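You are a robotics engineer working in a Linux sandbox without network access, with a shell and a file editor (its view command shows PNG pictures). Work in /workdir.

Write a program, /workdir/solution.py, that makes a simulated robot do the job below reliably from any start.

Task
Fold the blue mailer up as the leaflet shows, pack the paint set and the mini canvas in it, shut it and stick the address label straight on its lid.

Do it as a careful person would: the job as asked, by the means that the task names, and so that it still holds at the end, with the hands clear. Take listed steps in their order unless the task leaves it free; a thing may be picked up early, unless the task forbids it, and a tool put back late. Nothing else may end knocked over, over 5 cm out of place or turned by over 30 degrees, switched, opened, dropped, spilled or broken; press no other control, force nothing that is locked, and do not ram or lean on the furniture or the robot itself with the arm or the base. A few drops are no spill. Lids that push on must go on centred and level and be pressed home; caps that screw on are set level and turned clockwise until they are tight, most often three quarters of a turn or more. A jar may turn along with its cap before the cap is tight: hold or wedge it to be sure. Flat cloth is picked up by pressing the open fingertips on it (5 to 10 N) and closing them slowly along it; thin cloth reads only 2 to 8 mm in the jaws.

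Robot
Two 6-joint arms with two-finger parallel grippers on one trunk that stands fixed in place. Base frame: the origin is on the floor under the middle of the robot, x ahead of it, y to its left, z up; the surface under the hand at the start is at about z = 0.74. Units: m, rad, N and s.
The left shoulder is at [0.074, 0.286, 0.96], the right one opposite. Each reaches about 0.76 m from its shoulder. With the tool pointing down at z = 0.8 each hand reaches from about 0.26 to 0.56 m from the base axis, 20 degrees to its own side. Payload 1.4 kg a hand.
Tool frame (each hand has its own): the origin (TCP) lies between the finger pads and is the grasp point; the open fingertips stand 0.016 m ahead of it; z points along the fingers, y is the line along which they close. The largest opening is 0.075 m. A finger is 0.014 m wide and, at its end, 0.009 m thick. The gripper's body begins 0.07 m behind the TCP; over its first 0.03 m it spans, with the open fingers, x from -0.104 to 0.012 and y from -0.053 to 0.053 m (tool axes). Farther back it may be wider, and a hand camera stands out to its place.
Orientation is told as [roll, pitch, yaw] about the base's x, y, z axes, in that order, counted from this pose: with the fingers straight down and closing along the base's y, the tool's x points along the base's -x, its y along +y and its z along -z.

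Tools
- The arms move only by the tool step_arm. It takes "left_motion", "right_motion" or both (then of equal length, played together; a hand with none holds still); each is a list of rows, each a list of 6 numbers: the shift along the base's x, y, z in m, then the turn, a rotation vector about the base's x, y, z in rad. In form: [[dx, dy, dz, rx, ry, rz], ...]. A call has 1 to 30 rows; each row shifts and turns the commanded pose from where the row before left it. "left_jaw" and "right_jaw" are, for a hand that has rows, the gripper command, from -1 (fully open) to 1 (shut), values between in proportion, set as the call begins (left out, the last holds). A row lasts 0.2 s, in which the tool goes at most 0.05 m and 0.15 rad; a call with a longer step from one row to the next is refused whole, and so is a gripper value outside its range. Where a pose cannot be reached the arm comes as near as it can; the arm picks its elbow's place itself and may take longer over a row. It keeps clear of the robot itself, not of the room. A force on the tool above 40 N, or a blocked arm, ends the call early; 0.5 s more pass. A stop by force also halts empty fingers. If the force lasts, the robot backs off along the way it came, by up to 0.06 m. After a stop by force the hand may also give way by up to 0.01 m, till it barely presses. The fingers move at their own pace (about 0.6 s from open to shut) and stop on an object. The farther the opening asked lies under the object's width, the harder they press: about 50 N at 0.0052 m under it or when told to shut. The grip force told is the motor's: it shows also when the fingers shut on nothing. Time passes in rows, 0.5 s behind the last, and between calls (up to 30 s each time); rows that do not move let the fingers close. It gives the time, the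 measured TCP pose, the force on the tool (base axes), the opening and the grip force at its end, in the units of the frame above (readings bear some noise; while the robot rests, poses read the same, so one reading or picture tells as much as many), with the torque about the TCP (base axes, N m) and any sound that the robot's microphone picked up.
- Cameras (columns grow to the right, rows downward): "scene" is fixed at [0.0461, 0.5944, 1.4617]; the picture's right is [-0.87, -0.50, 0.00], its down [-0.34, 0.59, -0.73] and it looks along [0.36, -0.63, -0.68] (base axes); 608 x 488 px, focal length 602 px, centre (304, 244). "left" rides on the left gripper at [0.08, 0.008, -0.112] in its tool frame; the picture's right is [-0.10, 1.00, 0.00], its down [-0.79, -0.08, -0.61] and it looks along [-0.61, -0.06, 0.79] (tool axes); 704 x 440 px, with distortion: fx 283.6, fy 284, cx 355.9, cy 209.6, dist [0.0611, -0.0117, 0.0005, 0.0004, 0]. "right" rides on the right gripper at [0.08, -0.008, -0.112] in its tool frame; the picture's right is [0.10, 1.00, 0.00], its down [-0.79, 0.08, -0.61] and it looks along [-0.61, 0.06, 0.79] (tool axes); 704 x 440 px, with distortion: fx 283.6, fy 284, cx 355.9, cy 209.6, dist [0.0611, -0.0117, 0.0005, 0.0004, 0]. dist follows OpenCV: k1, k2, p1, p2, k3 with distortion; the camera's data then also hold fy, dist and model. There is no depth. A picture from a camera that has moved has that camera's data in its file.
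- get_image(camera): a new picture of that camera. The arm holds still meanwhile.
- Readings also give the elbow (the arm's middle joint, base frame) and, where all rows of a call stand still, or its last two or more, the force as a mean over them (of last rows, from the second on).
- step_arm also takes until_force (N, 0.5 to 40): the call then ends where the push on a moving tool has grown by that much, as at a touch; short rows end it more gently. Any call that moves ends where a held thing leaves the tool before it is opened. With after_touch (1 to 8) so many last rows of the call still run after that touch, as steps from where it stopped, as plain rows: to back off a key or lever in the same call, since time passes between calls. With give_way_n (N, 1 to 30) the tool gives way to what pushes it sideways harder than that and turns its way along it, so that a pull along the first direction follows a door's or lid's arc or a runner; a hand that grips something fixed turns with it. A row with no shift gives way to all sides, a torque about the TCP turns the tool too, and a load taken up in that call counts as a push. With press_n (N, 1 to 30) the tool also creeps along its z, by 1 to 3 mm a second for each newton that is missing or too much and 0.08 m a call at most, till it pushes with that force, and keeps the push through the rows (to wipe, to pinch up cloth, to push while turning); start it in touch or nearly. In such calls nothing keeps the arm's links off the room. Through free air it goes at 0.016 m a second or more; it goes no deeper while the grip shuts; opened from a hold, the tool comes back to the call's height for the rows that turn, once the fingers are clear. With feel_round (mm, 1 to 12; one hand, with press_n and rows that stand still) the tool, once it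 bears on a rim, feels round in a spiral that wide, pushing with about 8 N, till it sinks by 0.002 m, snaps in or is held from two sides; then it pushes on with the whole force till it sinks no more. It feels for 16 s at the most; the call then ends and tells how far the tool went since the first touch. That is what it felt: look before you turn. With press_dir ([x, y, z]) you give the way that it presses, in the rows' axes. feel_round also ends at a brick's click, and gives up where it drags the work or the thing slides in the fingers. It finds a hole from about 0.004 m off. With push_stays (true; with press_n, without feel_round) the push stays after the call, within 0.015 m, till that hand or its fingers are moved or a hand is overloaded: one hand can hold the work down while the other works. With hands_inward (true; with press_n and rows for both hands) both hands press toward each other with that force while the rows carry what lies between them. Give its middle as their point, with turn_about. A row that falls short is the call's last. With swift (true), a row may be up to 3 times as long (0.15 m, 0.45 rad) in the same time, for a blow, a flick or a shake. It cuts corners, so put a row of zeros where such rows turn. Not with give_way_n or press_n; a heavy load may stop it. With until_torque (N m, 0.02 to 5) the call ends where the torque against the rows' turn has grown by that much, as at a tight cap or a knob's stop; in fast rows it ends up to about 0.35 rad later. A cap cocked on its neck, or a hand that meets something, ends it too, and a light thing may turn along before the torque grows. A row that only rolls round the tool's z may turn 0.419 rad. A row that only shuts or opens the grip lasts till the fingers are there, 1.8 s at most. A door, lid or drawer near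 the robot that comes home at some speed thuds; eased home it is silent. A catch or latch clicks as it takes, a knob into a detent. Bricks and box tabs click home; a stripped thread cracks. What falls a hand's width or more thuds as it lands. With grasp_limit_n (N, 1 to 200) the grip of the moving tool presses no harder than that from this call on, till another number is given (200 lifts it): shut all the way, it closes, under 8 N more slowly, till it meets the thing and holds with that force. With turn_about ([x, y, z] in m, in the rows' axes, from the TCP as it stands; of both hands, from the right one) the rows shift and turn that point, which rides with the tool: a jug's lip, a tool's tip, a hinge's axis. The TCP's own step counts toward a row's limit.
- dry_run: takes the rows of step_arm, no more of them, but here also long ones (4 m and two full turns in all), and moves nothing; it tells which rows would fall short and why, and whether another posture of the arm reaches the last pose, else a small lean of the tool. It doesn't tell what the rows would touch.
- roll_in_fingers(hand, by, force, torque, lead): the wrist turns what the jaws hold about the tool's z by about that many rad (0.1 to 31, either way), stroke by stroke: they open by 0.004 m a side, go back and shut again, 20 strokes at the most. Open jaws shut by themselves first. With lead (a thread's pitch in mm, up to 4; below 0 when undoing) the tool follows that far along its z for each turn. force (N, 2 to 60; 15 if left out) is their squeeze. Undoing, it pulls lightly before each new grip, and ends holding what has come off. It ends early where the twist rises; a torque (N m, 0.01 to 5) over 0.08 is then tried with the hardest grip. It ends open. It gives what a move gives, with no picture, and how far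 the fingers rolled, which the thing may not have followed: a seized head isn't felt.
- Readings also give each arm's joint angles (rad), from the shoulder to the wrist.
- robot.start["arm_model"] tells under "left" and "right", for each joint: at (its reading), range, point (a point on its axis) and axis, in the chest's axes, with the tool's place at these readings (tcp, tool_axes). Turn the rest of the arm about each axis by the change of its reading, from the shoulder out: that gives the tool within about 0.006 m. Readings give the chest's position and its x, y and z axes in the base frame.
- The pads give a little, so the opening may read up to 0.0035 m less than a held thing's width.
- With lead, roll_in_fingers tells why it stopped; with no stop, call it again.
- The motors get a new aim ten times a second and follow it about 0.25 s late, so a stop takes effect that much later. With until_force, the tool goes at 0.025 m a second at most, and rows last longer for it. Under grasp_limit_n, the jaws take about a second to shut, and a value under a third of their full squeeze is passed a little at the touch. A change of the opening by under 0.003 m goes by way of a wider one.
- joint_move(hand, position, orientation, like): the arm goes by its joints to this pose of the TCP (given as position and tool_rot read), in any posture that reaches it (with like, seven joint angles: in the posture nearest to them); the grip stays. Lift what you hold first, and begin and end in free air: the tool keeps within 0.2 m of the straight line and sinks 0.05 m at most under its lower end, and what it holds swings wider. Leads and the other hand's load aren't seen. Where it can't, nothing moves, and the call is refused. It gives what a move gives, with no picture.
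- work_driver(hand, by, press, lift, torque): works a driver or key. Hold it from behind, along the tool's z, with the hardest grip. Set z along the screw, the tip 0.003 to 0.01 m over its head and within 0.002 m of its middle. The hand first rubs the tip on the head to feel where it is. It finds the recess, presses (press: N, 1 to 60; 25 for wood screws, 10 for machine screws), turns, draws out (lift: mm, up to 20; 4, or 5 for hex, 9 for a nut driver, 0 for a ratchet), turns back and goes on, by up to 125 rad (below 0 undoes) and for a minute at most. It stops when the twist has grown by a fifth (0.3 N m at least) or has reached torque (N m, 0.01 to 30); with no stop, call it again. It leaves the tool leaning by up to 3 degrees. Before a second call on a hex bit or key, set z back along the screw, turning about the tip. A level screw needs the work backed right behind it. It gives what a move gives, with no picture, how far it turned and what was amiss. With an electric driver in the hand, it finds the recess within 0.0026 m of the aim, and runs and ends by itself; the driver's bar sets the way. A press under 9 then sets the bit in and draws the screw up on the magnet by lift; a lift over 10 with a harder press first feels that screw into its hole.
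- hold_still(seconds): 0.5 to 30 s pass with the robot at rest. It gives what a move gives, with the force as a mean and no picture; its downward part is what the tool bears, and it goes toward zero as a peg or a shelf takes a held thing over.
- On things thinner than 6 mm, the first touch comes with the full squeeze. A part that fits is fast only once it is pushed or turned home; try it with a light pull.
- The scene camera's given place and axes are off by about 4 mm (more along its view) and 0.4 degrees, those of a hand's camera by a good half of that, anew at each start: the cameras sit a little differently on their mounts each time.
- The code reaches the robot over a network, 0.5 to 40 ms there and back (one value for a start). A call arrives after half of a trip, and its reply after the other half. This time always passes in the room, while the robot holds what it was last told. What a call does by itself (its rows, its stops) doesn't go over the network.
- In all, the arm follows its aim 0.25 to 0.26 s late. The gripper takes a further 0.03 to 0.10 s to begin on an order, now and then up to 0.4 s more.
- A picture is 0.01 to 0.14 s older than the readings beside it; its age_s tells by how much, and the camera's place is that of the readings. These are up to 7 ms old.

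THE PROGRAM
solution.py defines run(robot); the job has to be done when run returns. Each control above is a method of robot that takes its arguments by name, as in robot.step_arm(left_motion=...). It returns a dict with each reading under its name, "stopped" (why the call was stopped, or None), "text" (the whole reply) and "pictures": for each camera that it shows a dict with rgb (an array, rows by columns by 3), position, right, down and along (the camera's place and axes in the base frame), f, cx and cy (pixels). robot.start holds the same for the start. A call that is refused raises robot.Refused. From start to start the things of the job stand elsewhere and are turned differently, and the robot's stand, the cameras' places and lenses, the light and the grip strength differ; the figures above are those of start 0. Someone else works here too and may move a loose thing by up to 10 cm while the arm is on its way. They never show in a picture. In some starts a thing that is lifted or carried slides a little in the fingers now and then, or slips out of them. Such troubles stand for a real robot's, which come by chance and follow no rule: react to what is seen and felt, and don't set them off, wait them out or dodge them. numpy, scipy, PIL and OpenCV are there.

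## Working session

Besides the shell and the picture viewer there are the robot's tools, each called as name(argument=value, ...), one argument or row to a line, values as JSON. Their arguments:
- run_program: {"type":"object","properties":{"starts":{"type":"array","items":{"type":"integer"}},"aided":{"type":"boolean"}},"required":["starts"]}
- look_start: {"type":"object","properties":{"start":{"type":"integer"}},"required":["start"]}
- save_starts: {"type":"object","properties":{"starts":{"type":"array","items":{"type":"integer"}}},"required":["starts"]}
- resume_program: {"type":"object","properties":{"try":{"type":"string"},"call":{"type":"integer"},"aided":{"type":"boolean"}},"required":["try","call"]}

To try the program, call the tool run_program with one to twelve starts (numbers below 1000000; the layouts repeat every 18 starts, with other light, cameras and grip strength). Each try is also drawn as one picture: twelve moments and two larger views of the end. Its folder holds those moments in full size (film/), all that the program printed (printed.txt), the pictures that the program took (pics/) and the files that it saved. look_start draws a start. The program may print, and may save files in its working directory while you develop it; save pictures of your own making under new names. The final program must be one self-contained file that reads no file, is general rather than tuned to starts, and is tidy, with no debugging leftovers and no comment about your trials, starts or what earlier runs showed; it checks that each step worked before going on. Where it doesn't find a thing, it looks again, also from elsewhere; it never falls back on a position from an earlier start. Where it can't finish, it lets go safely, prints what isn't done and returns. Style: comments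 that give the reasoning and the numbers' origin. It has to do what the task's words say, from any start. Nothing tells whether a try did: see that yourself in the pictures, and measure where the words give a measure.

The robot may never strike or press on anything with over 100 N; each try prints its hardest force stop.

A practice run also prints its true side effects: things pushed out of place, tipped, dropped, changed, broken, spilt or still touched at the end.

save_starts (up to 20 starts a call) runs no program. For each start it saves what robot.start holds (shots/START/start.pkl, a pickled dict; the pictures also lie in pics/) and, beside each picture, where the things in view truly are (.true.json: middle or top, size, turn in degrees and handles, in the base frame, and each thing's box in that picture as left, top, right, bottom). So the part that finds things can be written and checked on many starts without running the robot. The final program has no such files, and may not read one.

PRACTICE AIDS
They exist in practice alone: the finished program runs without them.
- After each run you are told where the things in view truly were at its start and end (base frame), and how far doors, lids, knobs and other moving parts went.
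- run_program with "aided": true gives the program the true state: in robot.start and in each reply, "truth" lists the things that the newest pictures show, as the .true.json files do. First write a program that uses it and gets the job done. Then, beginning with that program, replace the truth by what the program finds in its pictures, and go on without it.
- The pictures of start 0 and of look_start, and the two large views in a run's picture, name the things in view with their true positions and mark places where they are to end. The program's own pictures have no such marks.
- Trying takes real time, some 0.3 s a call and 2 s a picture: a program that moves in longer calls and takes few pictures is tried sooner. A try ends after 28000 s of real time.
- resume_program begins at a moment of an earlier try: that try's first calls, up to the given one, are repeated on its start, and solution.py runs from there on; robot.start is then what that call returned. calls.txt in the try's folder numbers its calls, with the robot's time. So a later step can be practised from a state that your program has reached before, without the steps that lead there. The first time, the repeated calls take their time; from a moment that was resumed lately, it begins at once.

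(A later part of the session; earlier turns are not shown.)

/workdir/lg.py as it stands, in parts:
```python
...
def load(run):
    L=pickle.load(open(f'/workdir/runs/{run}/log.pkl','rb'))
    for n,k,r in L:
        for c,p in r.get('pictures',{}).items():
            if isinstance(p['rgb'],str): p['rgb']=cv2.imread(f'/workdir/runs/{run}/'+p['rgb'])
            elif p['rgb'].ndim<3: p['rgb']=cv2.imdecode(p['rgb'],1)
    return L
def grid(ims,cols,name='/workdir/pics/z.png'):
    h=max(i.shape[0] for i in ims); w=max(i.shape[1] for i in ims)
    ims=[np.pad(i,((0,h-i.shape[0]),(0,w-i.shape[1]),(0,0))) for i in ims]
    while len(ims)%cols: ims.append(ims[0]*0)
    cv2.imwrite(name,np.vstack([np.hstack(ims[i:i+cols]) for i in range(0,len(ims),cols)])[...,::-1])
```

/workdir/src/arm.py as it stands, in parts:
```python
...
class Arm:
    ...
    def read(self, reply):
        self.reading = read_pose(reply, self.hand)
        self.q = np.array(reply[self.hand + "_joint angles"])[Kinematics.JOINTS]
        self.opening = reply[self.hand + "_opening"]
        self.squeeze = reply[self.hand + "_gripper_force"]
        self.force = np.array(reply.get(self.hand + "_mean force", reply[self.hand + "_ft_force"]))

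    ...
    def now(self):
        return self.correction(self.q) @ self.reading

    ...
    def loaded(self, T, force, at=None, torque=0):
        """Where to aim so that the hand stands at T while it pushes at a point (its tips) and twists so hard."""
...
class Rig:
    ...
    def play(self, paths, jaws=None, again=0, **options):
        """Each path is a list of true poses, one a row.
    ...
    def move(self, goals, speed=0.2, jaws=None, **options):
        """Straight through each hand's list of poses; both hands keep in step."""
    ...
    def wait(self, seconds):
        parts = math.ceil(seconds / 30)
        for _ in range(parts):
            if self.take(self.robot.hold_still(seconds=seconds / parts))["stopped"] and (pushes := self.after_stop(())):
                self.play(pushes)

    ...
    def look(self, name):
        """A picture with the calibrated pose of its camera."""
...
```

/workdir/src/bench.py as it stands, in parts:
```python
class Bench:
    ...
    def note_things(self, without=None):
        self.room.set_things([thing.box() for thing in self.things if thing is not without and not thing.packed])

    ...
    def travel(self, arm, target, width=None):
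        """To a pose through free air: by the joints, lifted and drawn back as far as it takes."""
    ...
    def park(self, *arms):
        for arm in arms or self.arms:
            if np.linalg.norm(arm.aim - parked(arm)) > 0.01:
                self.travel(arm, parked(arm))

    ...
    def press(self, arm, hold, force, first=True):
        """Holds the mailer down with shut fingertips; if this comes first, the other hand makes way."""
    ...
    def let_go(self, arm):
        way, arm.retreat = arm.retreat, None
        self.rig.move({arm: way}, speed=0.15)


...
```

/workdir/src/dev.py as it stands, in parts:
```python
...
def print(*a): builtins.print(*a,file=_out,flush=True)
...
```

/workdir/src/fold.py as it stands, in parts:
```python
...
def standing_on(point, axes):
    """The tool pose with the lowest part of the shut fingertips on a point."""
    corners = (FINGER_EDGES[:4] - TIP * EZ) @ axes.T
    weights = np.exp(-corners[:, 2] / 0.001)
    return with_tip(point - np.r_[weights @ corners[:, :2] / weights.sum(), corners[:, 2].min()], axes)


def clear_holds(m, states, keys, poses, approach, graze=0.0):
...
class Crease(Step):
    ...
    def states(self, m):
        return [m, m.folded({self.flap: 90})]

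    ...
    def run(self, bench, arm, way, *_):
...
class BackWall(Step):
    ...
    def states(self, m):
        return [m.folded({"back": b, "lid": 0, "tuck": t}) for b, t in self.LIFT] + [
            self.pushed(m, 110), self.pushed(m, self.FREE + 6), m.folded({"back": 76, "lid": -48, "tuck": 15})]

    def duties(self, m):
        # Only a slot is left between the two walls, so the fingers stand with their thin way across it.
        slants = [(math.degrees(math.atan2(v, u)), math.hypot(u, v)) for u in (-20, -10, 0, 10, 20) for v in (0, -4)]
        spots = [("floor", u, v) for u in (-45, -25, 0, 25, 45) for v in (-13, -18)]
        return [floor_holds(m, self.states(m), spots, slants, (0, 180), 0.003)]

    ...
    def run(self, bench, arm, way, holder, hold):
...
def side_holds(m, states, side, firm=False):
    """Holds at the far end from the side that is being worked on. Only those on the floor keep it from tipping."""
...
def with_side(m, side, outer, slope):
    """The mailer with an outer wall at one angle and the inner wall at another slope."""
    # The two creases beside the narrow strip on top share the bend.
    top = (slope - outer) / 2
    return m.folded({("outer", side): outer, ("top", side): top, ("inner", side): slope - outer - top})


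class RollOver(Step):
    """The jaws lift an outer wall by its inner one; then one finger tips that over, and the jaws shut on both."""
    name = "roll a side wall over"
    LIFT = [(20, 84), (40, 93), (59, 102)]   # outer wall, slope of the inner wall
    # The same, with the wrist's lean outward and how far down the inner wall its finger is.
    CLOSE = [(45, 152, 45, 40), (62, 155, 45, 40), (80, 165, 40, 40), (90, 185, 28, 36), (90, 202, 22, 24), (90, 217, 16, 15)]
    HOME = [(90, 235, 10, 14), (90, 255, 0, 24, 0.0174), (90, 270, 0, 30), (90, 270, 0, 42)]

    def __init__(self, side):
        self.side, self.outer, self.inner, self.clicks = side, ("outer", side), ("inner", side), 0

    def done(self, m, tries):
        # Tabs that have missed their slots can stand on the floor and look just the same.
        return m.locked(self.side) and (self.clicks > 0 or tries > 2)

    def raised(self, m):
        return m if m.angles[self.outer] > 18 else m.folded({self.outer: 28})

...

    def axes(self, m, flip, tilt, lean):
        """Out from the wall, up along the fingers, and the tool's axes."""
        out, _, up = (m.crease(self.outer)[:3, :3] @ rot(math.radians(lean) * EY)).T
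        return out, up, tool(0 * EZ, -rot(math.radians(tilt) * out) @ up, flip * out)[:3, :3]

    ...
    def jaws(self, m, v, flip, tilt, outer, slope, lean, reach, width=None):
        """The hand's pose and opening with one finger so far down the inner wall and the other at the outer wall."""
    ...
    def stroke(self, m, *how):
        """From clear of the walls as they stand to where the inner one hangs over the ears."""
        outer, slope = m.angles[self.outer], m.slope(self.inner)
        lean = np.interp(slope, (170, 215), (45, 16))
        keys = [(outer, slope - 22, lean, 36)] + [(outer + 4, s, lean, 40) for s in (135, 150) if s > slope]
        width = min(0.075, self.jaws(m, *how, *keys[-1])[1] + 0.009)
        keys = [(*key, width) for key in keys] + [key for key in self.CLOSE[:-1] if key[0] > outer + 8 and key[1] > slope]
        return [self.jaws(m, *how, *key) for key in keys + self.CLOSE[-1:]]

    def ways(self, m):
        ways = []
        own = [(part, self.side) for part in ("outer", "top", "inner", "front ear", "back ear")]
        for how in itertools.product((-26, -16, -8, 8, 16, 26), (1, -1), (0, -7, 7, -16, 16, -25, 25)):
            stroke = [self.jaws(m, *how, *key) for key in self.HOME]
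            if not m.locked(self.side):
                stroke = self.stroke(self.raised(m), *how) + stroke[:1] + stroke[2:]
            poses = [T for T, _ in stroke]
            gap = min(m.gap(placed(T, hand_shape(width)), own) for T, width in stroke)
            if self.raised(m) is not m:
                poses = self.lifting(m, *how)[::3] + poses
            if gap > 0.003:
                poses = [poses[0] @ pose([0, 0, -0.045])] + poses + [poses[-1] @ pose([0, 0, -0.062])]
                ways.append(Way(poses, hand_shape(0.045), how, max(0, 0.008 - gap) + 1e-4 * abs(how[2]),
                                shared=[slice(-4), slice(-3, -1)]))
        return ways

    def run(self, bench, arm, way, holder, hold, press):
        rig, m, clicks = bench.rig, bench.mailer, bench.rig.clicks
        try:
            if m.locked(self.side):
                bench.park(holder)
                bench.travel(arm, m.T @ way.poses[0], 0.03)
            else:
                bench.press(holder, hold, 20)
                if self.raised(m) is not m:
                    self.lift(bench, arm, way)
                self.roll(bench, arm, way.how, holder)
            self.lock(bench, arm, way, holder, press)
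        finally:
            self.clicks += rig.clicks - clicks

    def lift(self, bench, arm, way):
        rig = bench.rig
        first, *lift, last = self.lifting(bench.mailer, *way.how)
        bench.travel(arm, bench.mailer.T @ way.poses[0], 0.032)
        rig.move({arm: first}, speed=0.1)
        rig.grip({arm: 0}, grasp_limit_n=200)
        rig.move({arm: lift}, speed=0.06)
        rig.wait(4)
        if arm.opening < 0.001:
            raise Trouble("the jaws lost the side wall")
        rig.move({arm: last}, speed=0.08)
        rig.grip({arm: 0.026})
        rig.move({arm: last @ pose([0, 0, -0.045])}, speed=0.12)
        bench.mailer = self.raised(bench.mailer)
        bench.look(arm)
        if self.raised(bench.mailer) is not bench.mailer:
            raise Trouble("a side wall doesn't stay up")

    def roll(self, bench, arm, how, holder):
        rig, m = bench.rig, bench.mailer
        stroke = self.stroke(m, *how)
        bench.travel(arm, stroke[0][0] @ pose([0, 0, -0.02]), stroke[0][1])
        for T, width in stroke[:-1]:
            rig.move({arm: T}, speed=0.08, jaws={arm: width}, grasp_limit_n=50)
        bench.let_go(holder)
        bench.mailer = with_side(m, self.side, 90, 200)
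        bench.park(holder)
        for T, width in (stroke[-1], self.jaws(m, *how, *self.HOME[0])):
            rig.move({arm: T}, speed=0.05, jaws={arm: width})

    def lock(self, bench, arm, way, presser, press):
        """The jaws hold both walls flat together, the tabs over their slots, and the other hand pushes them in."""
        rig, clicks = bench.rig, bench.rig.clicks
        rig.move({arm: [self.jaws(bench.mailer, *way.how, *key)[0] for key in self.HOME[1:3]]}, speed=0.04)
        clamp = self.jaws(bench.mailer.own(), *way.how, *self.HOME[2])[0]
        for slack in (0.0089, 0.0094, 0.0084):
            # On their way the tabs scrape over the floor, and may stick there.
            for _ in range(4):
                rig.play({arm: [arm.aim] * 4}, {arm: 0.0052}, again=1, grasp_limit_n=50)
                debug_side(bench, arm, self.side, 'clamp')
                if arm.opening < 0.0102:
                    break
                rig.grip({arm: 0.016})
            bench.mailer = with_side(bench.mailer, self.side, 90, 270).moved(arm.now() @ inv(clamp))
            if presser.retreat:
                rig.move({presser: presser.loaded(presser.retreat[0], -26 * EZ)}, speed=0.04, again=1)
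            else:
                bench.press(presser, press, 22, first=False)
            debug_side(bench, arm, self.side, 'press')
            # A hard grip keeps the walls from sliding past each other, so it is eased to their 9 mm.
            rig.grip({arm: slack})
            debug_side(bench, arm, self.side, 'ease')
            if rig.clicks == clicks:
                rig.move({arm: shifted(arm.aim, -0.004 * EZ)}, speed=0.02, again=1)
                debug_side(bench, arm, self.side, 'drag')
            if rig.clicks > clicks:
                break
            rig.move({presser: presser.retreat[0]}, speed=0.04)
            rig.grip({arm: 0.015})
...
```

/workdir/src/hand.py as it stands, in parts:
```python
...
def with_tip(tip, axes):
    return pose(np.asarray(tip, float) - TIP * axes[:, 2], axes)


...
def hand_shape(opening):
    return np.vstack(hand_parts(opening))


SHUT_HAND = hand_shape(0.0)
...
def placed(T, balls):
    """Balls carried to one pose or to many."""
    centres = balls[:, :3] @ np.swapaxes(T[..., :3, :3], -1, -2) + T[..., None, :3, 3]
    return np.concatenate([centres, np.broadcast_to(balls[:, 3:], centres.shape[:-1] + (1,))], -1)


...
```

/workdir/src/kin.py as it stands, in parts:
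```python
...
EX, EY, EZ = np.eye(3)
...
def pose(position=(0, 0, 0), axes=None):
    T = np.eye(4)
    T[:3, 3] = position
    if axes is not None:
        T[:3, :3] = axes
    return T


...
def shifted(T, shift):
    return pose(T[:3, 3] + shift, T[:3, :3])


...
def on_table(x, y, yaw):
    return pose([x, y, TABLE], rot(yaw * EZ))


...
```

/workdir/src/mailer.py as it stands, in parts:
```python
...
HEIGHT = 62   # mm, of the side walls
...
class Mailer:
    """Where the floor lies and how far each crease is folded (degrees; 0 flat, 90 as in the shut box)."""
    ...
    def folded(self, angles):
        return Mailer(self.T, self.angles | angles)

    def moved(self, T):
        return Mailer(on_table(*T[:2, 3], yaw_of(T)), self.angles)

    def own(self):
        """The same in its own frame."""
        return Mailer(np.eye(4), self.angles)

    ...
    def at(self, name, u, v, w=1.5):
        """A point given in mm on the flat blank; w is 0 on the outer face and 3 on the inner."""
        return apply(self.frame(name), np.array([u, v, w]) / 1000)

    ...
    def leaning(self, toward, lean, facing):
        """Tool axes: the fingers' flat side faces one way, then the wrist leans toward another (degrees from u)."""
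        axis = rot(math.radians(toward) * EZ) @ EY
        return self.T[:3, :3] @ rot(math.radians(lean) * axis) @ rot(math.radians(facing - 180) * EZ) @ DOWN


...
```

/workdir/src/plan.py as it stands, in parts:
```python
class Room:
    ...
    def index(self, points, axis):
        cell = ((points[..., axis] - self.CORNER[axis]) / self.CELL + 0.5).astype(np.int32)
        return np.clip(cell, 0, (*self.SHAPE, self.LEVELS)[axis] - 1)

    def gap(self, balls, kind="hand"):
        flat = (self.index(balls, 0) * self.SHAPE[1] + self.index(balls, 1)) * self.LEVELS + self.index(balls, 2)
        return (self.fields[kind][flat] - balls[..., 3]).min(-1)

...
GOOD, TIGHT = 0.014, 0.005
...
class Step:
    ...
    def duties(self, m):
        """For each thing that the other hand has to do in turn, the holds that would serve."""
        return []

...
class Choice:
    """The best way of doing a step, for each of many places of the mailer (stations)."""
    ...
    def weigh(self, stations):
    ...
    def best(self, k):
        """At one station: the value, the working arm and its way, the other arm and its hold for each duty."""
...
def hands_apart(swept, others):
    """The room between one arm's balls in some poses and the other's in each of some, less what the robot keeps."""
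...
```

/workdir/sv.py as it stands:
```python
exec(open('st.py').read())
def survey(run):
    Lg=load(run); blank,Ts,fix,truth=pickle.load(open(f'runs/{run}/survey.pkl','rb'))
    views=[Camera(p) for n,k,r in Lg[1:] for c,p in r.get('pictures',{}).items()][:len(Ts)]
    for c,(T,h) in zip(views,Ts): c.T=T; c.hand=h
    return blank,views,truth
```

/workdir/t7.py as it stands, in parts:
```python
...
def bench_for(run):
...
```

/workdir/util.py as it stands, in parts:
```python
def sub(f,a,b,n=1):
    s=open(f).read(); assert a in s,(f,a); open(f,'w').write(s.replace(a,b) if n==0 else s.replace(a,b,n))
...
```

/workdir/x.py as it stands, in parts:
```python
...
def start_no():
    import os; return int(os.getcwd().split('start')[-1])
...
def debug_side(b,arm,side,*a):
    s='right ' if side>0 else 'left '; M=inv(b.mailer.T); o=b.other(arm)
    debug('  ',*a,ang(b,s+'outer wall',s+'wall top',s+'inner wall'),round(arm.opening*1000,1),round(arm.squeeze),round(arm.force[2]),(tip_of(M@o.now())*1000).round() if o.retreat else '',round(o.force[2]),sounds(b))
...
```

```bash
cd /workdir && W=170 ./f 'roll a side|clamp|drag|lock|click|shear' 083 | head -70
```

```text
## 083_start36
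-- roll a side wall over left (26, 1, 0) (('floor', -28, 15), (160, 27), 120)
 clamp [83. 26.6 31.6] [-1. -2. 4.] 8.5 30 rbe=90 rfe=90 riw=112 row=90 rwt=68 
 look riw=85 rwt=94 heard: click
-- roll a side wall over left (26, 1, 0) ((('outer', -1), -118, 0), (0, 0), 90)
 clamp [84.4 26.5 31.5] [2. 5. 2.] 8.9 29 
 drag [84.6 29.1 26.1] [ 1. 1. 26.] 8.9 30 
 clamp [84.3 26.4 29.6] [ 0. 1. -0.] 8.8 32 riw=87 
 drag [84.6 28. 24.3] [-0. -3. 23.] 8.7 31 1 
 clamp [84.8 27.8 29.7] [-1. -5. -0.] 8.8 32 rwt=92 
 drag [85. 28.4 24.4] [ 0. -3. 24.] 8.8 32 
-- roll a side wall over right (26, -1, 0) (('floor', 28, -5), (-20, 27), 0)
 clamp [-80.7 26.4 33.3] [ 1. -2. 5.] 13.8 32 lbe=90 lfe=90 liw=93 low=90 lwt=76 
 drag [-82.2 30. 25.2] [-1. -2. 26.] 9.3 22 liw=88 lwt=92 1 heard: click
-- roll a side wall over left (26, 1, 0) (-15, (0, 0), 45)
 clamp [83.3 25.7 31.3] [1. 3. 0.] 8.9 30 
 drag [83.6 27.2 25. ] [-1. -5. 22.] 8.9 30 1 
 clamp [84.5 27.7 29.1] [-1. -3. -0.] 8.4 33 riw=89 
 drag [84.2 28.4 23.8] [-1. -5. 21.] 8.4 33 
 clamp [84.6 25.7 28.2] [-0. -1. -1.] 9.0 32 rwt=90 
 drag [84.4 26.8 23.1] [ 0. 0. 19.] 9.0 33 
-- roll a side wall over left (26, 1, 0) (-15, (0, 0), 45)
 clamp [85.3 25.8 31.8] [3. 7. 1.] 9.4 9 riw=91 
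 drag [84.2 27. 24.7] [-0. -3. 21.] 8.9 27 
 clamp [84.5 25.4 29.3] [-1. -5. -0.] 9.0 16 
 drag [84.6 26.7 22.7] [ 2. 2. 19.] 9.1 17 riw=87 rwt=94 
 clamp [85.2 26.2 29. ] [ 0. 1. -0.] 8.9 32 1 
 drag [84.7 27.6 23.7] [-1. -5. 22.] 8.9 32 
-- roll a side wall over left (26, 1, 0) (-15, (0, 0), 45)
 clamp [84.4 26.8 31.9] [-2. -4. 2.] 9.0 31 
 drag [84.9 29.9 25.9] [ 1. -2. 26.] 9.0 31 1 
 clamp [85.7 26.2 29.2] [ 0. 1. -0.] 9.0 35 riw=90 1 
 drag [85.7 27.2 23.3] [-0. -5. 21.] 9.0 35 
 clamp [86.2 27.2 28.3] [-3. -6. -1.] 8.8 32 
 drag [86.2 28.4 23.4] [ 2. 3. 21.] 8.8 32 
<run_path>.Trouble: it didn't work to roll a side wall over
## 083_start38
-- roll a side wall over left (26, 1, 0) (('floor', -43, -20), (180, 27), 180)
 clamp [81.7 26.6 32.3] [2. 2. 3.] 8.5 31 rbe=90 rfe=90 riw=110 row=90 rwt=70 1 
 drag [84. 31. 25.3] [-1. -2. 29.] 8.6 31 1 
 clamp [86.3 26.5 28.6] [-3. -3. 0.] 8.4 37 riw=112 rwt=68 
 drag [85.8 27.7 20.1] [ 2. -2. 20.] 8.4 37 
 clamp [85.5 26.5 29.4] [-2. -2. -1.] 8.2 38 riw=115 rwt=65 1 
 drag [86.3 27.1 18.4] [ 2. 0. 17.] 8.2 38 
-- roll a side wall over left (26, 1, 0) ((('outer', -1), -118, 0), (0, 0), 90)
 clamp [82.9 26.9 32.4] [3. 2. 2.] 8.0 36 bw=88 rbe=90 rfe=90 riw=116 row=90 rwt=63 
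 drag [86.6 30.9 24.9] [ 2. -0. 32.] 8.0 36 1 
 clamp [85.4 26.9 29.2] [-1. -1. -2.] 8.4 34 
 drag [85.8 27.5 20.6] [ 2. -1. 25.] 8.4 34 
 clamp [85.6 26.1 30. ] [-0. -1. 0.] 8.3 39 
 drag [86.1 27.1 18.4] [ 0. -3. 21.] 8.3 39 
-- roll a side wall over left (26, 1, 0) ((('outer', -1), -118, 0), (0, 0), 90)
 clamp [83.9 25.9 31.4] [3. 4. 1.] 7.8 50 rbe=90 rfe=90 riw=118 row=90 rwt=61 
 drag [87.2 28.8 24.3] [ 2. 2. 29.] 7.8 51 
 clamp [84.8 26.1 29.4] [ 1. -0. 0.] 8.5 15 
 drag [85.4 26.6 20.2] [ 1. -1. 20.] 8.6 14 
 clamp [85.4 26. 29.2] [-2. -2. 0.] 8.2 28 
 drag [85.8 26.9 18.6] [ 3. 0. 16.] 8.2 28 
-- roll a side wall over left (26, 1, 0) ((('outer', -1), -118, 0), (0, 0), 90)
 clamp [82.5 26.2 32.8] [0. 0. 3.] 8.5 19 fw=88 rbe=90 rfe=90 riw=123 row=90 rwt=55 
 drag [84.3 30. 26.4] [ 1. -1. 27.] 8.5 20 riw=120 rwt=60 1 
 clamp [85.5 25.7 30.3] [ 1. 1. -0.] 8.4 14 riw=121 rwt=58 
 drag [85.6 26.8 20.5] [ 2. 0. 16.] 8.4 14 riw=120 rwt=60 
 clamp [85.1 25.4 30. ] [-0. -1. -0.] 8.3 21 rwt=58 
 drag [85.7 26.7 18.3] [ 1. 0. 14.] 8.3 20 
<run_path>.Trouble: there is no room to roll a side wall over
## 083_start39
## 083_start40
## 083_start41
-- roll a side wall over right (-26, -1, 16) (('floor', -43, -20), (180, 27), 200)
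```

```bash
cd /workdir && cat > t9.py <<'E'
import sys; sys.argv=['x']
src=open('t7.py').read().split("if __name__")[0]; exec(src)
import collections
def presses(self, m):
    m, inward = with_side(m, self.side, 90, 270), 90 + 90 * self.side
    keys = [(v, (inward + turn * self.side, lean), facing) for v, turn, lean, facing
            in itertools.product((-36, -26), (0, 30, 60, 90, 120, 150, 180), (45, 58, 70), range(0, 360, 30))]
    poses = [standing_on(m.at("floor", self.side * 82, v, HEIGHT + 2.5), m.leaning(*slant, facing)) for v, slant, facing in keys]
    holds = clear_holds(m, [m], keys, poses, 0.035, 0.003)
    return [h for h in holds if placed(h.poses[-1],SHUT_HAND)[:,2].min()>0.02]
RollOver.presses=presses
b=bench_for('074_start0')
for t in b.goods: t.packed=True
b.note_things()
m=b.mailer.own().folded({'front':90,'back':90,'lid':-56,'tuck':25}|{(k,s):v for s in (1,-1) for k,v in (('front ear',86),('back ear',86),('top',37),('inner',37),('wing',85))})
b.mailer=m.moved(on_table(0.36,0.0,0))
st=RollOver(1); t=time.time()
c=Choice(st,b); print(len(c.ways),[len(d) for d in c.duties],time.time()-t)
for w,way in enumerate(c.ways):
    g=hands_apart(placed(way.poses[way.shared[1]],way.shape),placed(np.array([h.poses[-1] for h in c.duties[1]]),SHUT_HAND))
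    print(way.how,round(g.max()*1000),collections.Counter((int(h.how[1][0])-180,h.how[1][1]) for h,x in zip(c.duties[1],g) if x>0.007))
S=[(x,y,yaw) for x in np.arange(0.24,0.5,0.04) for y in np.arange(-0.24,0.2,0.04) for yaw in range(0,360,15)]
c.weigh(np.array([on_table(x,y,math.radians(yaw)) for x,y,yaw in S]))
res=[(c.best(k),S[k]) for k in np.flatnonzero(c.value>TIGHT)]
print(len(res),sum(r[0][0]>TIGHT for r in res))
for r,s in sorted(res,key=lambda r:-r[0][0])[:25]:
    if r[0]>0: print(np.round(s,2),round(r[0]*1000,1),r[1].hand,r[2].how,r[4].how,r[5].how)
E
python3 t9.py
```

```text
6 [28, 391] 2.3680663108825684
(-16, -1, 25) -9 Counter()
(-8, -1, 25) -8 Counter()
(16, 1, 0) -9 Counter()
(16, 1, -7) -2 Counter()
(16, 1, 7) -10 Counter()
(26, 1, 0) -6 Counter()
263 0
```

```bash
cd /workdir && cat src/dev.py | head -50; cat > t10.py <<'E'
import pickle,glob,sys
for d in sorted(glob.glob('runs/083_*')):
    try: M=pickle.load(open(d+'/marks.pkl','rb'))
    except Exception: continue
    for k in 'bd':
        if k in M:
            a=M[k]['extra']['angles']; print(d[-7:],k,[(round(a['outer',s]),round(a['top',s]),round(a['inner',s])) for s in (1,-1)],end=' ')
    print()
E
python3 t10.py; for d in runs/083_*; do echo -n "${d: -2}: "; grep -E "roll a side|^ *clamp|click" $d/out.txt | sed -E 's/-- roll.*/|/; s/.*clamp.* ([0-9.]+) ([0-9]+) .*wt=([0-9]+).*/c\3/; s/.*click.*/CLICK/; s/.*clamp.*/c/' | tr '\n' ' '; echo; done
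```

```text
import pickle,base64,builtins,traceback
np.set_printoptions(precision=2,suppress=True,linewidth=200)
_out=open('out.txt','w')
def print(*a): builtins.print(*a,file=_out,flush=True)
class Rec:
    """development only: records all replies"""
    def __init__(s, robot):
        s.r=robot; s.start=robot.start; s.Refused=robot.Refused; s.log=[('start',{},robot.start)]; s.n=N0; s.truth={}; s.marks={}; s.last={}
        s.see(robot.start)
    def see(s,r):
        for t in r.get('truth',[]): s.truth[t['name']]=dict(t,n=s.n)
    def __getattr__(s,name):
        f=getattr(s.r,name)
        def g(**k):
            s.n+=1; r=f(**k); s.see(r)
            rr=dict(r,n=s.n)
            if 'pictures' in rr:
                rr['pictures']={c:dict(p,rgb=s.keep(p['rgb'])) for c,p in rr['pictures'].items()}
            s.log.append((name,k,rr)); return r
        return g
    def keep(s,rgb):
        name=f'p{s.n}.png'; cv2.imwrite(name,np.asarray(rgb),[cv2.IMWRITE_PNG_COMPRESSION,1]); return name
    def angles(s):
        return ' '.join(f"{''.join(w[0] for w in n[12:].split())}={t['now']:.0f}" for n,t in sorted(s.truth.items()) if 'now' in t and t['n']==s.n and abs(t['now']-s.last.get(n,0))>1.5 and not s.last.update({n:t['now']}))
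    def save(s): pickle.dump(s.log,open('log.pkl','wb')); pickle.dump(LOOKS,open('looks.pkl','wb'))
def mark(rig,name,**extra):
    r=rig.robot; d={h:{k:v for k,v in a.__dict__.items() if k!='kin'} for h,a in rig.arms.items()}
    r.marks[name]=dict(n=r.n,arms=d,kin={h:a.kin.__dict__ for h,a in rig.arms.items()},extra=extra,scene=rig.scene)
    r.marks[name]=pickle.loads(pickle.dumps(r.marks[name]))
    pickle.dump(r.marks,open('marks.pkl','wb')); print('== mark',name,r.n)
def restore(robot):
    rig=Rig.__new__(Rig); rig.robot=robot; rig.arms={}; rig.reply=robot.start; rig.clicks=0; rig.scene=STATE['scene']
    for h in HANDS:
        a=Arm.__new__(Arm); a.__dict__.update(STATE['arms'][h]); a.kin=Kinematics.__new__(Kinematics); k=a.kin; k.__dict__.update(STATE['kin'][h]); rig.arms[h]=a
        k.zero,_,o=k.layout(k.tool); k.sense=np.sign([k.axes[0,2],1,1,1,k.axes[4]@o,k.axes[5]@k.tool[:3,2]])
        a.load=np.zeros((0,4)); a.usual_weight=a.weight(a.kin.posture(pose([0.38,0.1*a.side,0.78],DOWN)))[1]
    rig.left,rig.right=rig.arms['left'],rig.arms['right']
    rig.take(robot.start)
    for a in rig.arms.values():
        if np.linalg.norm(a.reading[:3,3]-a.command[:3,3])>0.004: print('anchor',a.hand,(a.reading[:3,3]-a.command[:3,3])*1000); rig.anchor(a)
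    return rig,STATE['extra']
def run(robot):
    rec=Rec(robot)
    try: main(rec)
    except Exception: print(traceback.format_exc()); builtins.print('EXC')
    finally: rec.save()
start36 b [(0, 35, 40), (0, 41, 36)] start36 d [(0, 34, 40), (0, 42, 36)] 
start38 b [(0, 30, 39), (0, 41, 35)] start38 d [(0, 30, 39), (0, 42, 36)] 
start41 b [(0, 37, 36), (0, 39, 36)] start41 d [(0, 38, 37), (0, 40, 37)] 
start42 b [(0, 39, 39), (0, 40, 42)] start42 d [(0, 41, 39), (0, 40, 41)] 
start43 b [(0, 32, 40), (0, 40, 38)] start43 d [(0, 33, 41), (0, 40, 38)] 
start44 b [(0, 30, 39), (0, 36, 39)] start44 d [(0, 31, 40), (0, 38, 40)] 
start46 b [(0, 45, 37), (0, 42, 40)] start46 d [(0, 46, 37), (0, 42, 40)] 
start47 b [(0, 30, 40), (0, 39, 37)] start47 d [(0, 33, 40), (0, 40, 38)] 
start49 b [(0, 21, 43), (0, 37, 38)] start49 d [(0, 22, 44), (0, 37, 37)] 
start52 b [(0, 35, 36), (0, 37, 38)] start52 d [(0, 34, 36), (0, 38, 38)] 
36: | c68 CLICK | c c c92 | c76 CLICK | c c c90 | c c c | c c c <run_path>.Trouble: it didn't work to roll a side wall over 
38: | c70 c68 c65 | c63 c c | c61 c c | c55 c58 c58 <run_path>.Trouble: there is no room to roll a side wall over 
39: 
40: 
41: | c70 CLICK | c71 CLICK 
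42: | c70 | c c c77 CLICK | c70 CLICK 
43: | c78 c70 c <run_path>.Trouble: there is no room to roll a side wall over 
44: | c70 c c <run_path>.Trouble: there is no room to roll a side wall over 
46: | | | c70 CLICK | c71 CLICK | c | c c c | c c c <run_path>.Trouble: it didn't work to roll a side wall over 
47: | c69 c69 c | c69 c c | c | c70 CLICK | c19 c c | c58 c58 c <run_path>.Trouble: it didn't work to roll a side wall over 
49: | c70 CLICK | c54 c c 
52: | c72 CLICK | c81 c70 c | c69 c38 c36 <run_path>.Trouble: there is no room to roll a side wall over 
```

```bash
cd /workdir && cat > t9.py <<'E'
import sys; sys.argv=['x']
src=open('t7.py').read().split("if __name__")[0]; exec(src)
import collections
def presses(self, m):
    m, inward = with_side(m, self.side, 90, 270), 90 + 90 * self.side
    keys = [(v, (inward + turn * self.side, lean), facing) for v, turn, lean, facing
            in itertools.product((-38,), (0, 30, 60, 90, 120, 150, 180), (35, 45, 58, 70), range(0, 360, 30))]
    poses = [standing_on(m.at("floor", self.side * 82, v, HEIGHT + 2.5), m.leaning(*slant, facing)) for v, slant, facing in keys]
    holds = clear_holds(m, [m], keys, poses, 0.035, 0.003)
    return [h for h in holds if placed(h.poses[-1],SHUT_HAND)[:,2].min()>0.02]
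m=Mailer(np.eye(4)).folded({'front':90,'back':90,'lid':-56,'tuck':25}|{(k,s):v for s in (1,-1) for k,v in (('front ear',86),('back ear',86),('top',37),('inner',37),('wing',85))})
st=RollOver(1); H=presses(st,m); others=placed(np.array([h.poses[-1] for h in H]),SHUT_HAND)
own = [(part, 1) for part in ("outer", "top", "inner", "front ear", "back ear")]
for v,flip,tilt,reach in itertools.product((-30,26,32),(1,-1),(-14,-7,0,16,25),(15,22)):
    T,w=st.jaws(m,v,flip,tilt,90,270,0,reach)
    gm=m.gap(placed(T,hand_shape(w)),own)
    if gm<-0.003: continue
    g=hands_apart(placed(T[None],hand_shape(0.012)),others)
    print((v,flip,tilt,reach),round(gm*1000),round(g.max()*1000),dict(collections.Counter((int(h.how[1][0])-180,h.how[1][1]) for h,x in zip(H,g) if x>0.005)))
E
python3 t9.py
```

```text
(-30, 1, -14, 15) -2 -8 {}
(-30, 1, -7, 15) 1 -8 {}
(-30, 1, -7, 22) 0 -7 {}
(-30, 1, 0, 15) -2 -7 {}
(-30, 1, 0, 22) -3 -7 {}
(-30, 1, 16, 15) -1 -5 {}
(-30, 1, 16, 22) -1 -6 {}
(-30, 1, 25, 15) 0 -7 {}
(-30, 1, 25, 22) -3 -6 {}
(-30, -1, 16, 15) 6 -7 {}
(-30, -1, 16, 22) 5 -7 {}
(-30, -1, 25, 15) 2 -8 {}
(-30, -1, 25, 22) 1 -8 {}
(26, 1, -14, 15) -2 25 {(30, 45): 1, (30, 58): 1, (30, 70): 1, (60, 35): 1, (60, 45): 2, (60, 58): 5, (60, 70): 4, (90, 35): 1, (90, 45): 5, (90, 58): 7, (90, 70): 9, (120, 35): 1, (120, 45): 3, (120, 58): 6, (120, 70): 6, (150, 45): 1, (150, 58): 3, (150, 70): 2, (180, 58): 1}
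(26, 1, -7, 15) 6 16 {(60, 58): 1, (60, 70): 4, (90, 45): 1, (90, 58): 5, (90, 70): 4, (120, 58): 2, (120, 70): 5}
(26, 1, -7, 22) 4 10 {(60, 70): 2, (90, 58): 1, (90, 70): 4, (120, 70): 1}
(26, 1, 0, 15) 11 4 {}
(26, 1, 0, 22) 11 -2 {}
(26, 1, 16, 15) 15 -7 {}
(26, 1, 16, 22) 12 -9 {}
(26, 1, 25, 15) 7 -9 {}
(26, 1, 25, 22) 2 -9 {}
(26, -1, 16, 15) -3 25 {(0, 45): 1, (0, 58): 1, (30, 70): 1, (60, 45): 2, (60, 58): 1, (60, 70): 1, (90, 58): 2, (120, 58): 3, (120, 70): 1, (150, 58): 3, (150, 70): 3, (180, 58): 3, (180, 70): 2}
(26, -1, 25, 15) -1 16 {(60, 58): 1, (60, 70): 1, (120, 58): 1, (120, 70): 2, (150, 58): 1, (150, 70): 1, (180, 58): 2, (180, 70): 1}
(26, -1, 25, 22) -2 12 {(60, 58): 1, (60, 70): 1, (120, 70): 2, (150, 58): 1, (150, 70): 1, (180, 58): 1, (180, 70): 1}
(32, 1, -7, 15) 0 19 {(60, 45): 1, (60, 58): 3, (60, 70): 4, (90, 45): 1, (90, 58): 7, (90, 70): 5, (120, 45): 1, (120, 58): 4, (120, 70): 5, (150, 58): 2, (150, 70): 1}
(32, 1, -7, 22) -1 13 {(60, 58): 1, (60, 70): 3, (90, 45): 1, (90, 58): 3, (90, 70): 4, (120, 58): 2, (120, 70): 5}
(32, 1, 0, 15) 5 6 {(90, 58): 1, (90, 70): 1}
(32, 1, 0, 22) 5 1 {}
(32, 1, 16, 15) 9 -9 {}
(32, 1, 16, 22) 9 -9 {}
(32, 1, 25, 15) 5 -10 {}
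(32, 1, 25, 22) 1 -9 {}
(32, -1, 25, 15) -3 21 {(0, 58): 1, (60, 58): 1, (60, 70): 1, (120, 58): 1, (120, 70): 1, (150, 58): 1, (150, 70): 3, (180, 58): 2, (180, 70): 2}
```

```bash
cd /workdir && cat lg.py pv.py; python3 - <<'E'
import cv2,numpy as np
ims=[cv2.imread(f'start0/pics/000_{c}.png') for c in ('scene','left','right')]
print([i.shape for i in ims])
E
ls shots/0 shots/0/pics; ls runs/083_start41 | head -20; ls runs/083_start41/film | head -20
```

```text
import pickle,sys,glob
exec(''.join(open(f'/workdir/src/{m.strip()}.py').read() for m in open('/workdir/src/ORDER')))
np.set_printoptions(precision=2,suppress=True,linewidth=200)
def load(run):
    L=pickle.load(open(f'/workdir/runs/{run}/log.pkl','rb'))
    for n,k,r in L:
        for c,p in r.get('pictures',{}).items():
            if isinstance(p['rgb'],str): p['rgb']=cv2.imread(f'/workdir/runs/{run}/'+p['rgb'])
            elif p['rgb'].ndim<3: p['rgb']=cv2.imdecode(p['rgb'],1)
    return L
def grid(ims,cols,name='/workdir/pics/z.png'):
    h=max(i.shape[0] for i in ims); w=max(i.shape[1] for i in ims)
    ims=[np.pad(i,((0,h-i.shape[0]),(0,w-i.shape[1]),(0,0))) for i in ims]
    while len(ims)%cols: ims.append(ims[0]*0)
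    cv2.imwrite(name,np.vstack([np.hstack(ims[i:i+cols]) for i in range(0,len(ims),cols)])[...,::-1])
exec(open('lg.py').read())
# pv.py run idx... : pictures counted from the end (negative) 
L=load(sys.argv[1]); P=[(r['n'],c,p['rgb']) for n,k,r in L[1:] for c,p in r.get('pictures',{}).items()]
ims=[P[int(i)][2] for i in sys.argv[2:]]; print([P[int(i)][:2] for i in sys.argv[2:]]); grid(ims,2)
[(488, 608, 3), (440, 704, 3), (440, 704, 3)]
shots/0:
pics
start.pkl

shots/0/pics:
000_left.json
000_left.png
000_left.true.json
000_right.json
000_right.png
000_right.true.json
000_scene.json
000_scene.png
000_scene.true.json
calls.txt
film
film.png
log.pkl
looks.pkl
marks.pkl
out.txt
pics
printed.txt
solution.py
00_0s.png
01_78s.png
02_149s.png
03_269s.png
04_401s.png
05_495s.png
06_586s.png
07_723s.png
08_834s.png
09_909s.png
10_979s.png
11_1031s.png
```

View /workdir/start0/pics/000_left.png

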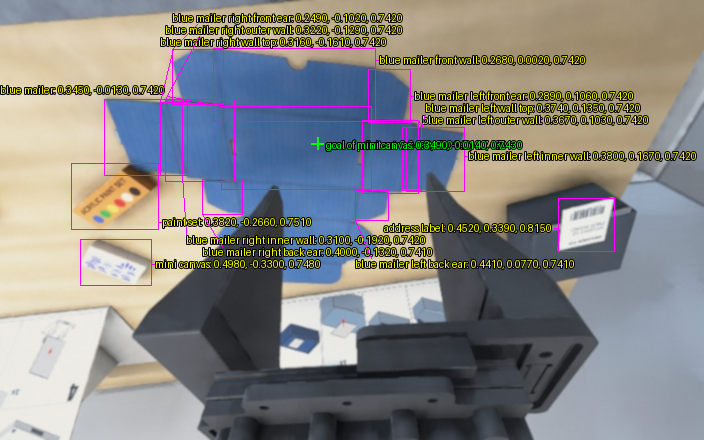

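```bash
cd /workdir && python3 - <<'E'
exec(open('lg.py').read())
L=pickle.load(open('runs/083_start41/log.pkl','rb'))
P=[(r['n'],c,p['rgb']) for n,k,r in L[1:] for c,p in r.get('pictures',{}).items()]
print(len(P),[p[:2] for p in P[-12:]]); print(glob.glob('runs/083_start41/pics/*')[:4],len(glob.glob('runs/083_start41/pics/*')))
ims=[cv2.imread(f)[...,::-1] for f in sorted(glob.glob('runs/083_start41/film/*.png'))[7:11]]
print(ims[0].shape); grid(ims,2)
E
```

```text
156 [(704, 'right'), (709, 'right'), (714, 'right'), (719, 'right'), (721, 'right'), (723, 'right'), (725, 'right'), (727, 'right'), (729, 'right'), (731, 'right'), (734, 'right'), (735, 'scene')]
['runs/083_start41/pics/459_right.png', 'runs/083_start41/pics/014_left.png', 'runs/083_start41/pics/007_left.json', 'runs/083_start41/pics/714_right.json'] 318
(400, 640, 3)
```

View /workdir/pics/z.png

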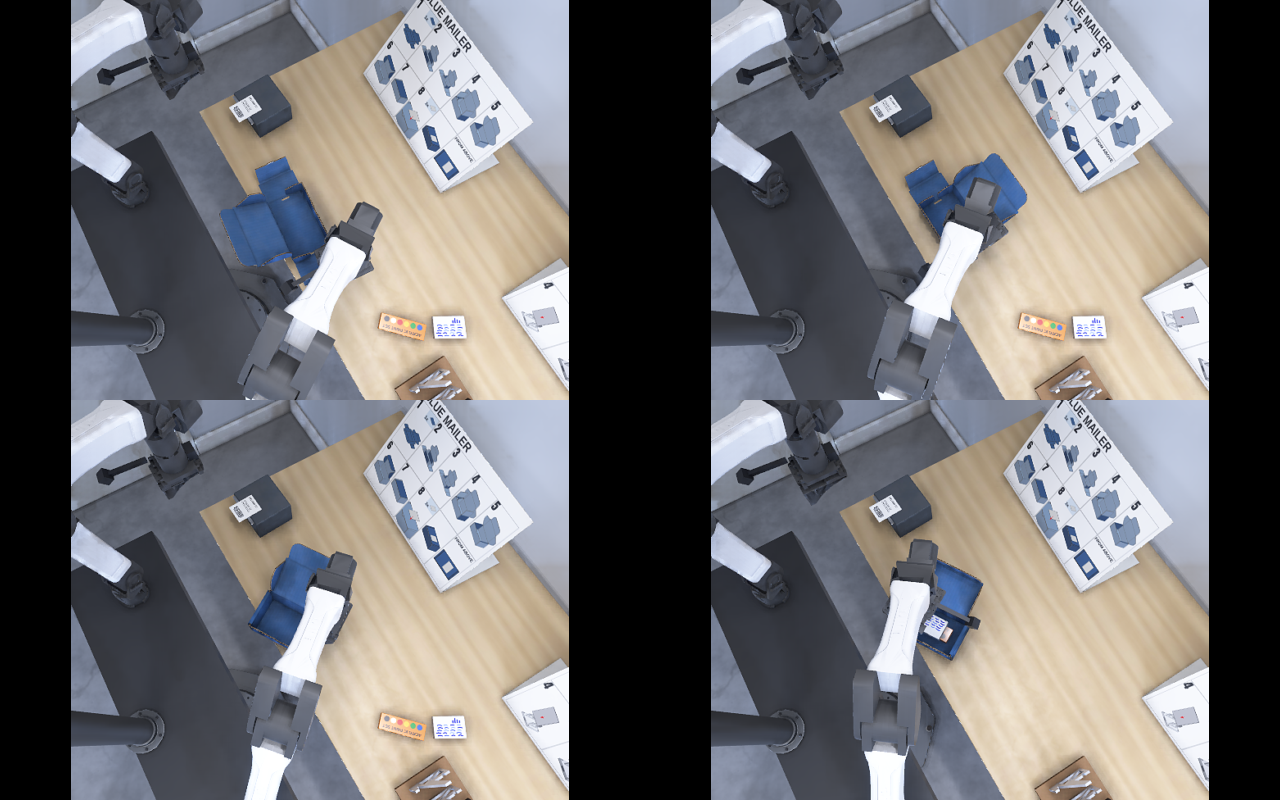

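```bash
cd /workdir && cp -r src old/src_084a && cat util.py && python3 - <<'E'
exec(open('util.py').read())
f='src/fold.py'
sub(f,'''    CLOSE = [(45, 152, 45, 40), (62, 155, 45, 40), (80, 165, 40, 40), (90, 185, 28, 36), (90, 202, 22, 24), (90, 217, 16, 15)]
    HOME = [(90, 235, 10, 14), (90, 255, 0, 24, 0.0174), (90, 270, 0, 30), (90, 270, 0, 42)]
''','''    CLOSE = [(45, 152, 45, 40), (62, 155, 45, 40), (80, 165, 40, 40), (90, 185, 38, 36), (90, 205, 38, 26), (90, 230, 38, 17)]
    HOME = [(90, 234, 18, 22), (90, 242, 4, 30), (90, 252, 0, 38), (90, 270, 0, 39), (90, 270, 0, 43)]
''')
s=open(f).read()
a=s.index('    def duties(self, m):\n        return [side_holds(m, self.states(m), self.side, firm'); b=s.index('    def axes(self, m, flip, tilt, lean)')
s=s[:a]+'''    def duties(self, m):
        return [] if m.locked(self.side) else [side_holds(m, self.states(m), self.side, firm=self.raised(m) is not m)]

'''+s[b:]
s=s.replace("lean = np.interp(slope, (170, 215), (45, 16))","lean = np.interp(slope, (170, 215), (45, 38))")
s=s.replace('''            stroke = [self.jaws(m, *how, *key) for key in self.HOME]
            if not m.locked(self.side):
                stroke = self.stroke(self.raised(m), *how) + stroke[:1] + stroke[2:]
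''','''            stroke = [self.jaws(m, *how, *key) for key in self.CLOSE[-1:] + self.HOME[1::3]]
            if not m.locked(self.side):
                stroke = self.stroke(self.raised(m), *how) + stroke[1:]
''')
s=s.replace("shared=[slice(-4), slice(-3, -1)]))","shared=[slice(-3)]))")
a=s.index('    def run(self, bench, arm, way, holder, hold, press):'); b=s.index('    def lift(self, bench, arm, way):')
s=s[:a]+'''    def run(self, bench, arm, way, holder, hold=None):
        rig, m, clicks = bench.rig, bench.mailer, bench.rig.clicks
        try:
            if hold:
                bench.press(holder, hold, 20)
                if self.raised(m) is not m:
                    self.lift(bench, arm, way)
                self.roll(bench, arm, way.how, holder)
            else:
                bench.travel(arm, m.T @ way.poses[-1], 0.03)
            self.lock(bench, arm, way)
        finally:
            self.clicks += rig.clicks - clicks

'''+s[b:]
a=s.index('    def roll(self, bench, arm, how, holder):')
s=s[:a]+'''    def roll(self, bench, arm, how, holder):
        rig, m = bench.rig, bench.mailer
        stroke = self.stroke(m, *how)
        bench.travel(arm, stroke[0][0] @ pose([0, 0, -0.02]), stroke[0][1])
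        for T, width in stroke:
            rig.move({arm: T}, speed=0.08, jaws={arm: width}, grasp_limit_n=50)
        debug_side(bench, arm, self.side, 'rolled')
        self.bear_down(bench, arm, how, 10)
        bench.let_go(holder)
        bench.mailer = with_side(m, self.side, 90, 230)
        bench.park(holder)

    def bear_down(self, bench, arm, how, seconds):
        """The slanted pad presses on the inner wall's upper edge, which bends the outer crease of the two alone.

        Left to itself that crease stops at 70 degrees with the tabs barely in; set further, it pushes them home.
        """
        T, width = self.jaws(bench.mailer, *how, *self.CLOSE[-1])
        bench.rig.move({arm: arm.loaded(shifted(T, -0.004 * EZ), -push_for(self.side) * EZ)}, speed=0.04, jaws={arm: width}, again=1)
        debug_side(bench, arm, self.side, 'borne', push_for(self.side))
        bench.rig.wait(seconds)
        bench.rig.move({arm: T}, speed=0.06)
        debug_side(bench, arm, self.side, 'eased')

    def lock(self, bench, arm, way):
        """The jaws hold both walls flat together, the tabs over their slots, and slide down them."""
        rig, clicks, m = bench.rig, bench.rig.clicks, bench.mailer
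        *swing, (clamp, _), (home, _) = (self.jaws(m, *way.how, *key) for key in self.HOME)
        for attempt in range(3):
            if attempt:
                for lean, reach in ((0, 14), (13, 14), (26, 15)):
                    T, width = self.jaws(m, *way.how, 90, 270, lean, reach)
                    rig.move({arm: arm.loaded(T, -0.5 * lean * EZ)}, speed=0.05, jaws={arm: 0.0085}, again=1, grasp_limit_n=50) if not lean else cock(self, bench, arm, way.how, lean)
                    debug_side(bench, arm, self.side, 'cock', lean)
                if rig.clicks > clicks:
                    break
                self.bear_down(bench, arm, way.how, 6)
            for T, width in swing[2 * m.locked(self.side) * (not attempt):]:
                rig.move({arm: T}, speed=0.05, jaws={arm: width}, again=1, grasp_limit_n=50)
            debug_side(bench, arm, self.side, 'swung')
            # On their way the tabs scrape over the floor; a harder squeeze than it takes would lift them again.
            for width in (0.008, 0.0065, 0.004):
                rig.play({arm: [clamp] * 4}, {arm: width}, again=1, grasp_limit_n=50)
                debug_side(bench, arm, self.side, 'clamp')
                if arm.opening < 0.0098:
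                    break
            if rig.clicks == clicks:
                rig.move({arm: arm.loaded(home, -8 * EZ)}, speed=0.025, again=1)
                debug_side(bench, arm, self.side, 'drag')
            if rig.clicks > clicks or self.clicks:
                break
        locked = rig.clicks > clicks or self.clicks > 0
        # Walls that have not locked spring apart and outward, and would cling to the fingers.
        aside = (not locked) * 0.008 * m.way("floor", self.side, 0, 0)
        rig.move({arm: shifted(arm.now(), aside)}, jaws={arm: 0.03 if locked else 0.075})
        rig.move({arm: shifted(m.T @ way.poses[-1], aside)}, speed=0.1)
        bench.mailer = with_side(m, self.side, 90, 270)
        bench.look(arm)


def cock(step, bench, arm, how, lean):
    m = with_side(bench.mailer, step.side, 90, 270)
    out, up, axes = step.axes(m, *how[1:], lean)
    corner = m.at("floor", step.side * 80.3, how[0], HEIGHT + 1)
    tip = corner - 0.014 * up
    width = (0.0096 - (tip - corner) @ m.way("floor", step.side, 0, 0)) / math.cos(math.radians(lean))
    T = with_tip(tip + out * width / 2, axes)
    bench.rig.move({arm: arm.loaded(T, -(10 + 0.4 * lean) * EZ, corner)}, speed=0.04, jaws={arm: width - 0.0015}, again=1, grasp_limit_n=50)
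'''
open(f,'w').write(s)
open('x.py','a').write('''def push_for(side): return (10,17,24)[(start_no()+(side>0))%3]
''')
E
V=1 python3 t7.py 074_start0 074_start4 2>&1 | cut -c1-3000
```

```text
def sub(f,a,b,n=1):
    s=open(f).read(); assert a in s,(f,a); open(f,'w').write(s.replace(a,b) if n==0 else s.replace(a,b,n))
def cut(f,a,b,new=''):
    s=open(f).read(); i=s.index(a); j=s.index(b,i) if b else len(s); open(f,'w').write(s[:i]+new+s[j:])

 074_start0 aside paint set [ 0.38 -0.27] [ 0.5  -0.46] right -12 <top flap> <top flap>(array([ 0.44, -0.06]), 147, array([23.8 , 26.14, 23.88, 24.2 ], dtype=float32), np.float64(70.23879316645031)) slide r ('inner', 1) 4 <front flap>(array([0.3 , 0.18]), -123, array([25.5, 25.5, 25.5], dtype=float32), np.float64(39.65685424949238)) slide r ('inner', 1) 14 <tuck flap>(array([0.44, 0.12]), 147, array([23.01, 28.  ], dtype=float32), np.float64(43.363596551749424)) slide l ('inner', 1) 15 <wing flap> <wing flap>(array([0.39, 0.12]), -160, array([-1000. ,    23.3]), np.float64(33.24264068711929)) slide r ('wing', 1) 8 <front ear in>(array([0.33, 0.09]), -70, array([21.02], dtype=float32), np.float64(39.29252873988395)) slide l ('inner', 1) 13 <front ear in>(array([0.38, 0.05]), 5, array([6.7]), np.float64(37.29252873988395)) slide l ('wing', -1) 11 <back wall>(array([0.39, 0.02]), 20, array([   23.5, -1000. ]), np.float64(38.146264369941974)) slide r front 3 <back ear in>(array([0.35, 0.12]), 125, array([22.81]), np.float64(42.853006672199015)) slide l ('inner', -1) 15 <back ear in> <side wall over>(array([0.39, 0.12]), 102, array([22.29]), np.float64(29.242640687119287)) slide l ('outer', -1) 4 <side wall over> <tuck flap> < pack the paint set right (1, -24) > < pack the canvas right (1, -24) >(array([0.41, 0.05]), 57, array([15.79]),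 np.float64(33.38890505706126)) slide l ('outer', -1) 7 <lid> <label left (0, -1, 35) (None, (np.float64(180.0), 30), 90) 180 > <label down> time 44

 074_start4 <top flap> <tuck flap>(array([ 0.32, -0.01]), -132, array([   28.  ,    28.  , -1000.  ,    21.84]), np.float64(34.70674230225704)) slide r ('inner', 1) 8 <front flap> <top flap> <wing flap>(array([0.44, 0.01]), 146, array([25.06], dtype=float32), np.float64(39.63154574418054)) slide r ('wing', -1) 12 <wing flap>(array([0.38, 0.02]), -162, array([-1000.  ,    21.32]), np.float64(33.97469149468816)) slide r ('wing', -1) 8 <front ear in>(array([ 0.36, -0.08]), -94, array([22.3], dtype=float32), np.float64(37.21733218180745)) slide r ('wing', 1) 10 <front ear in>(array([ 0.32, -0.1 ]), -49, array([6.4]), np.float64(32.56047793231507)) slide r ('inner', 1) 7 <back wall>(array([ 0.41, -0.01]), 26, array([   23.5, -1000. ]), np.float64(39.392304845413264)) slide r ('inner', -1) 11 <back ear in>(array([ 0.41, -0.01]), 108, array([25.29], dtype=float32), np.float64(36.0)) slide r ('inner', -1) 12 <back ear in> <side wall over> <side wall over> <tuck flap> < pack the paint set right (1, 0) > < pack the canvas right (1, 0) >(array([ 0.38, -0.01]), 63, array([15.79]), np.float64(31.82842712474619)) slide r ('outer', -1) 7 <lid> <label left (0, -1, 35) (None, (np.float64(180.0), 30), 90) 180 > <label down> time 36
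MB 490
```

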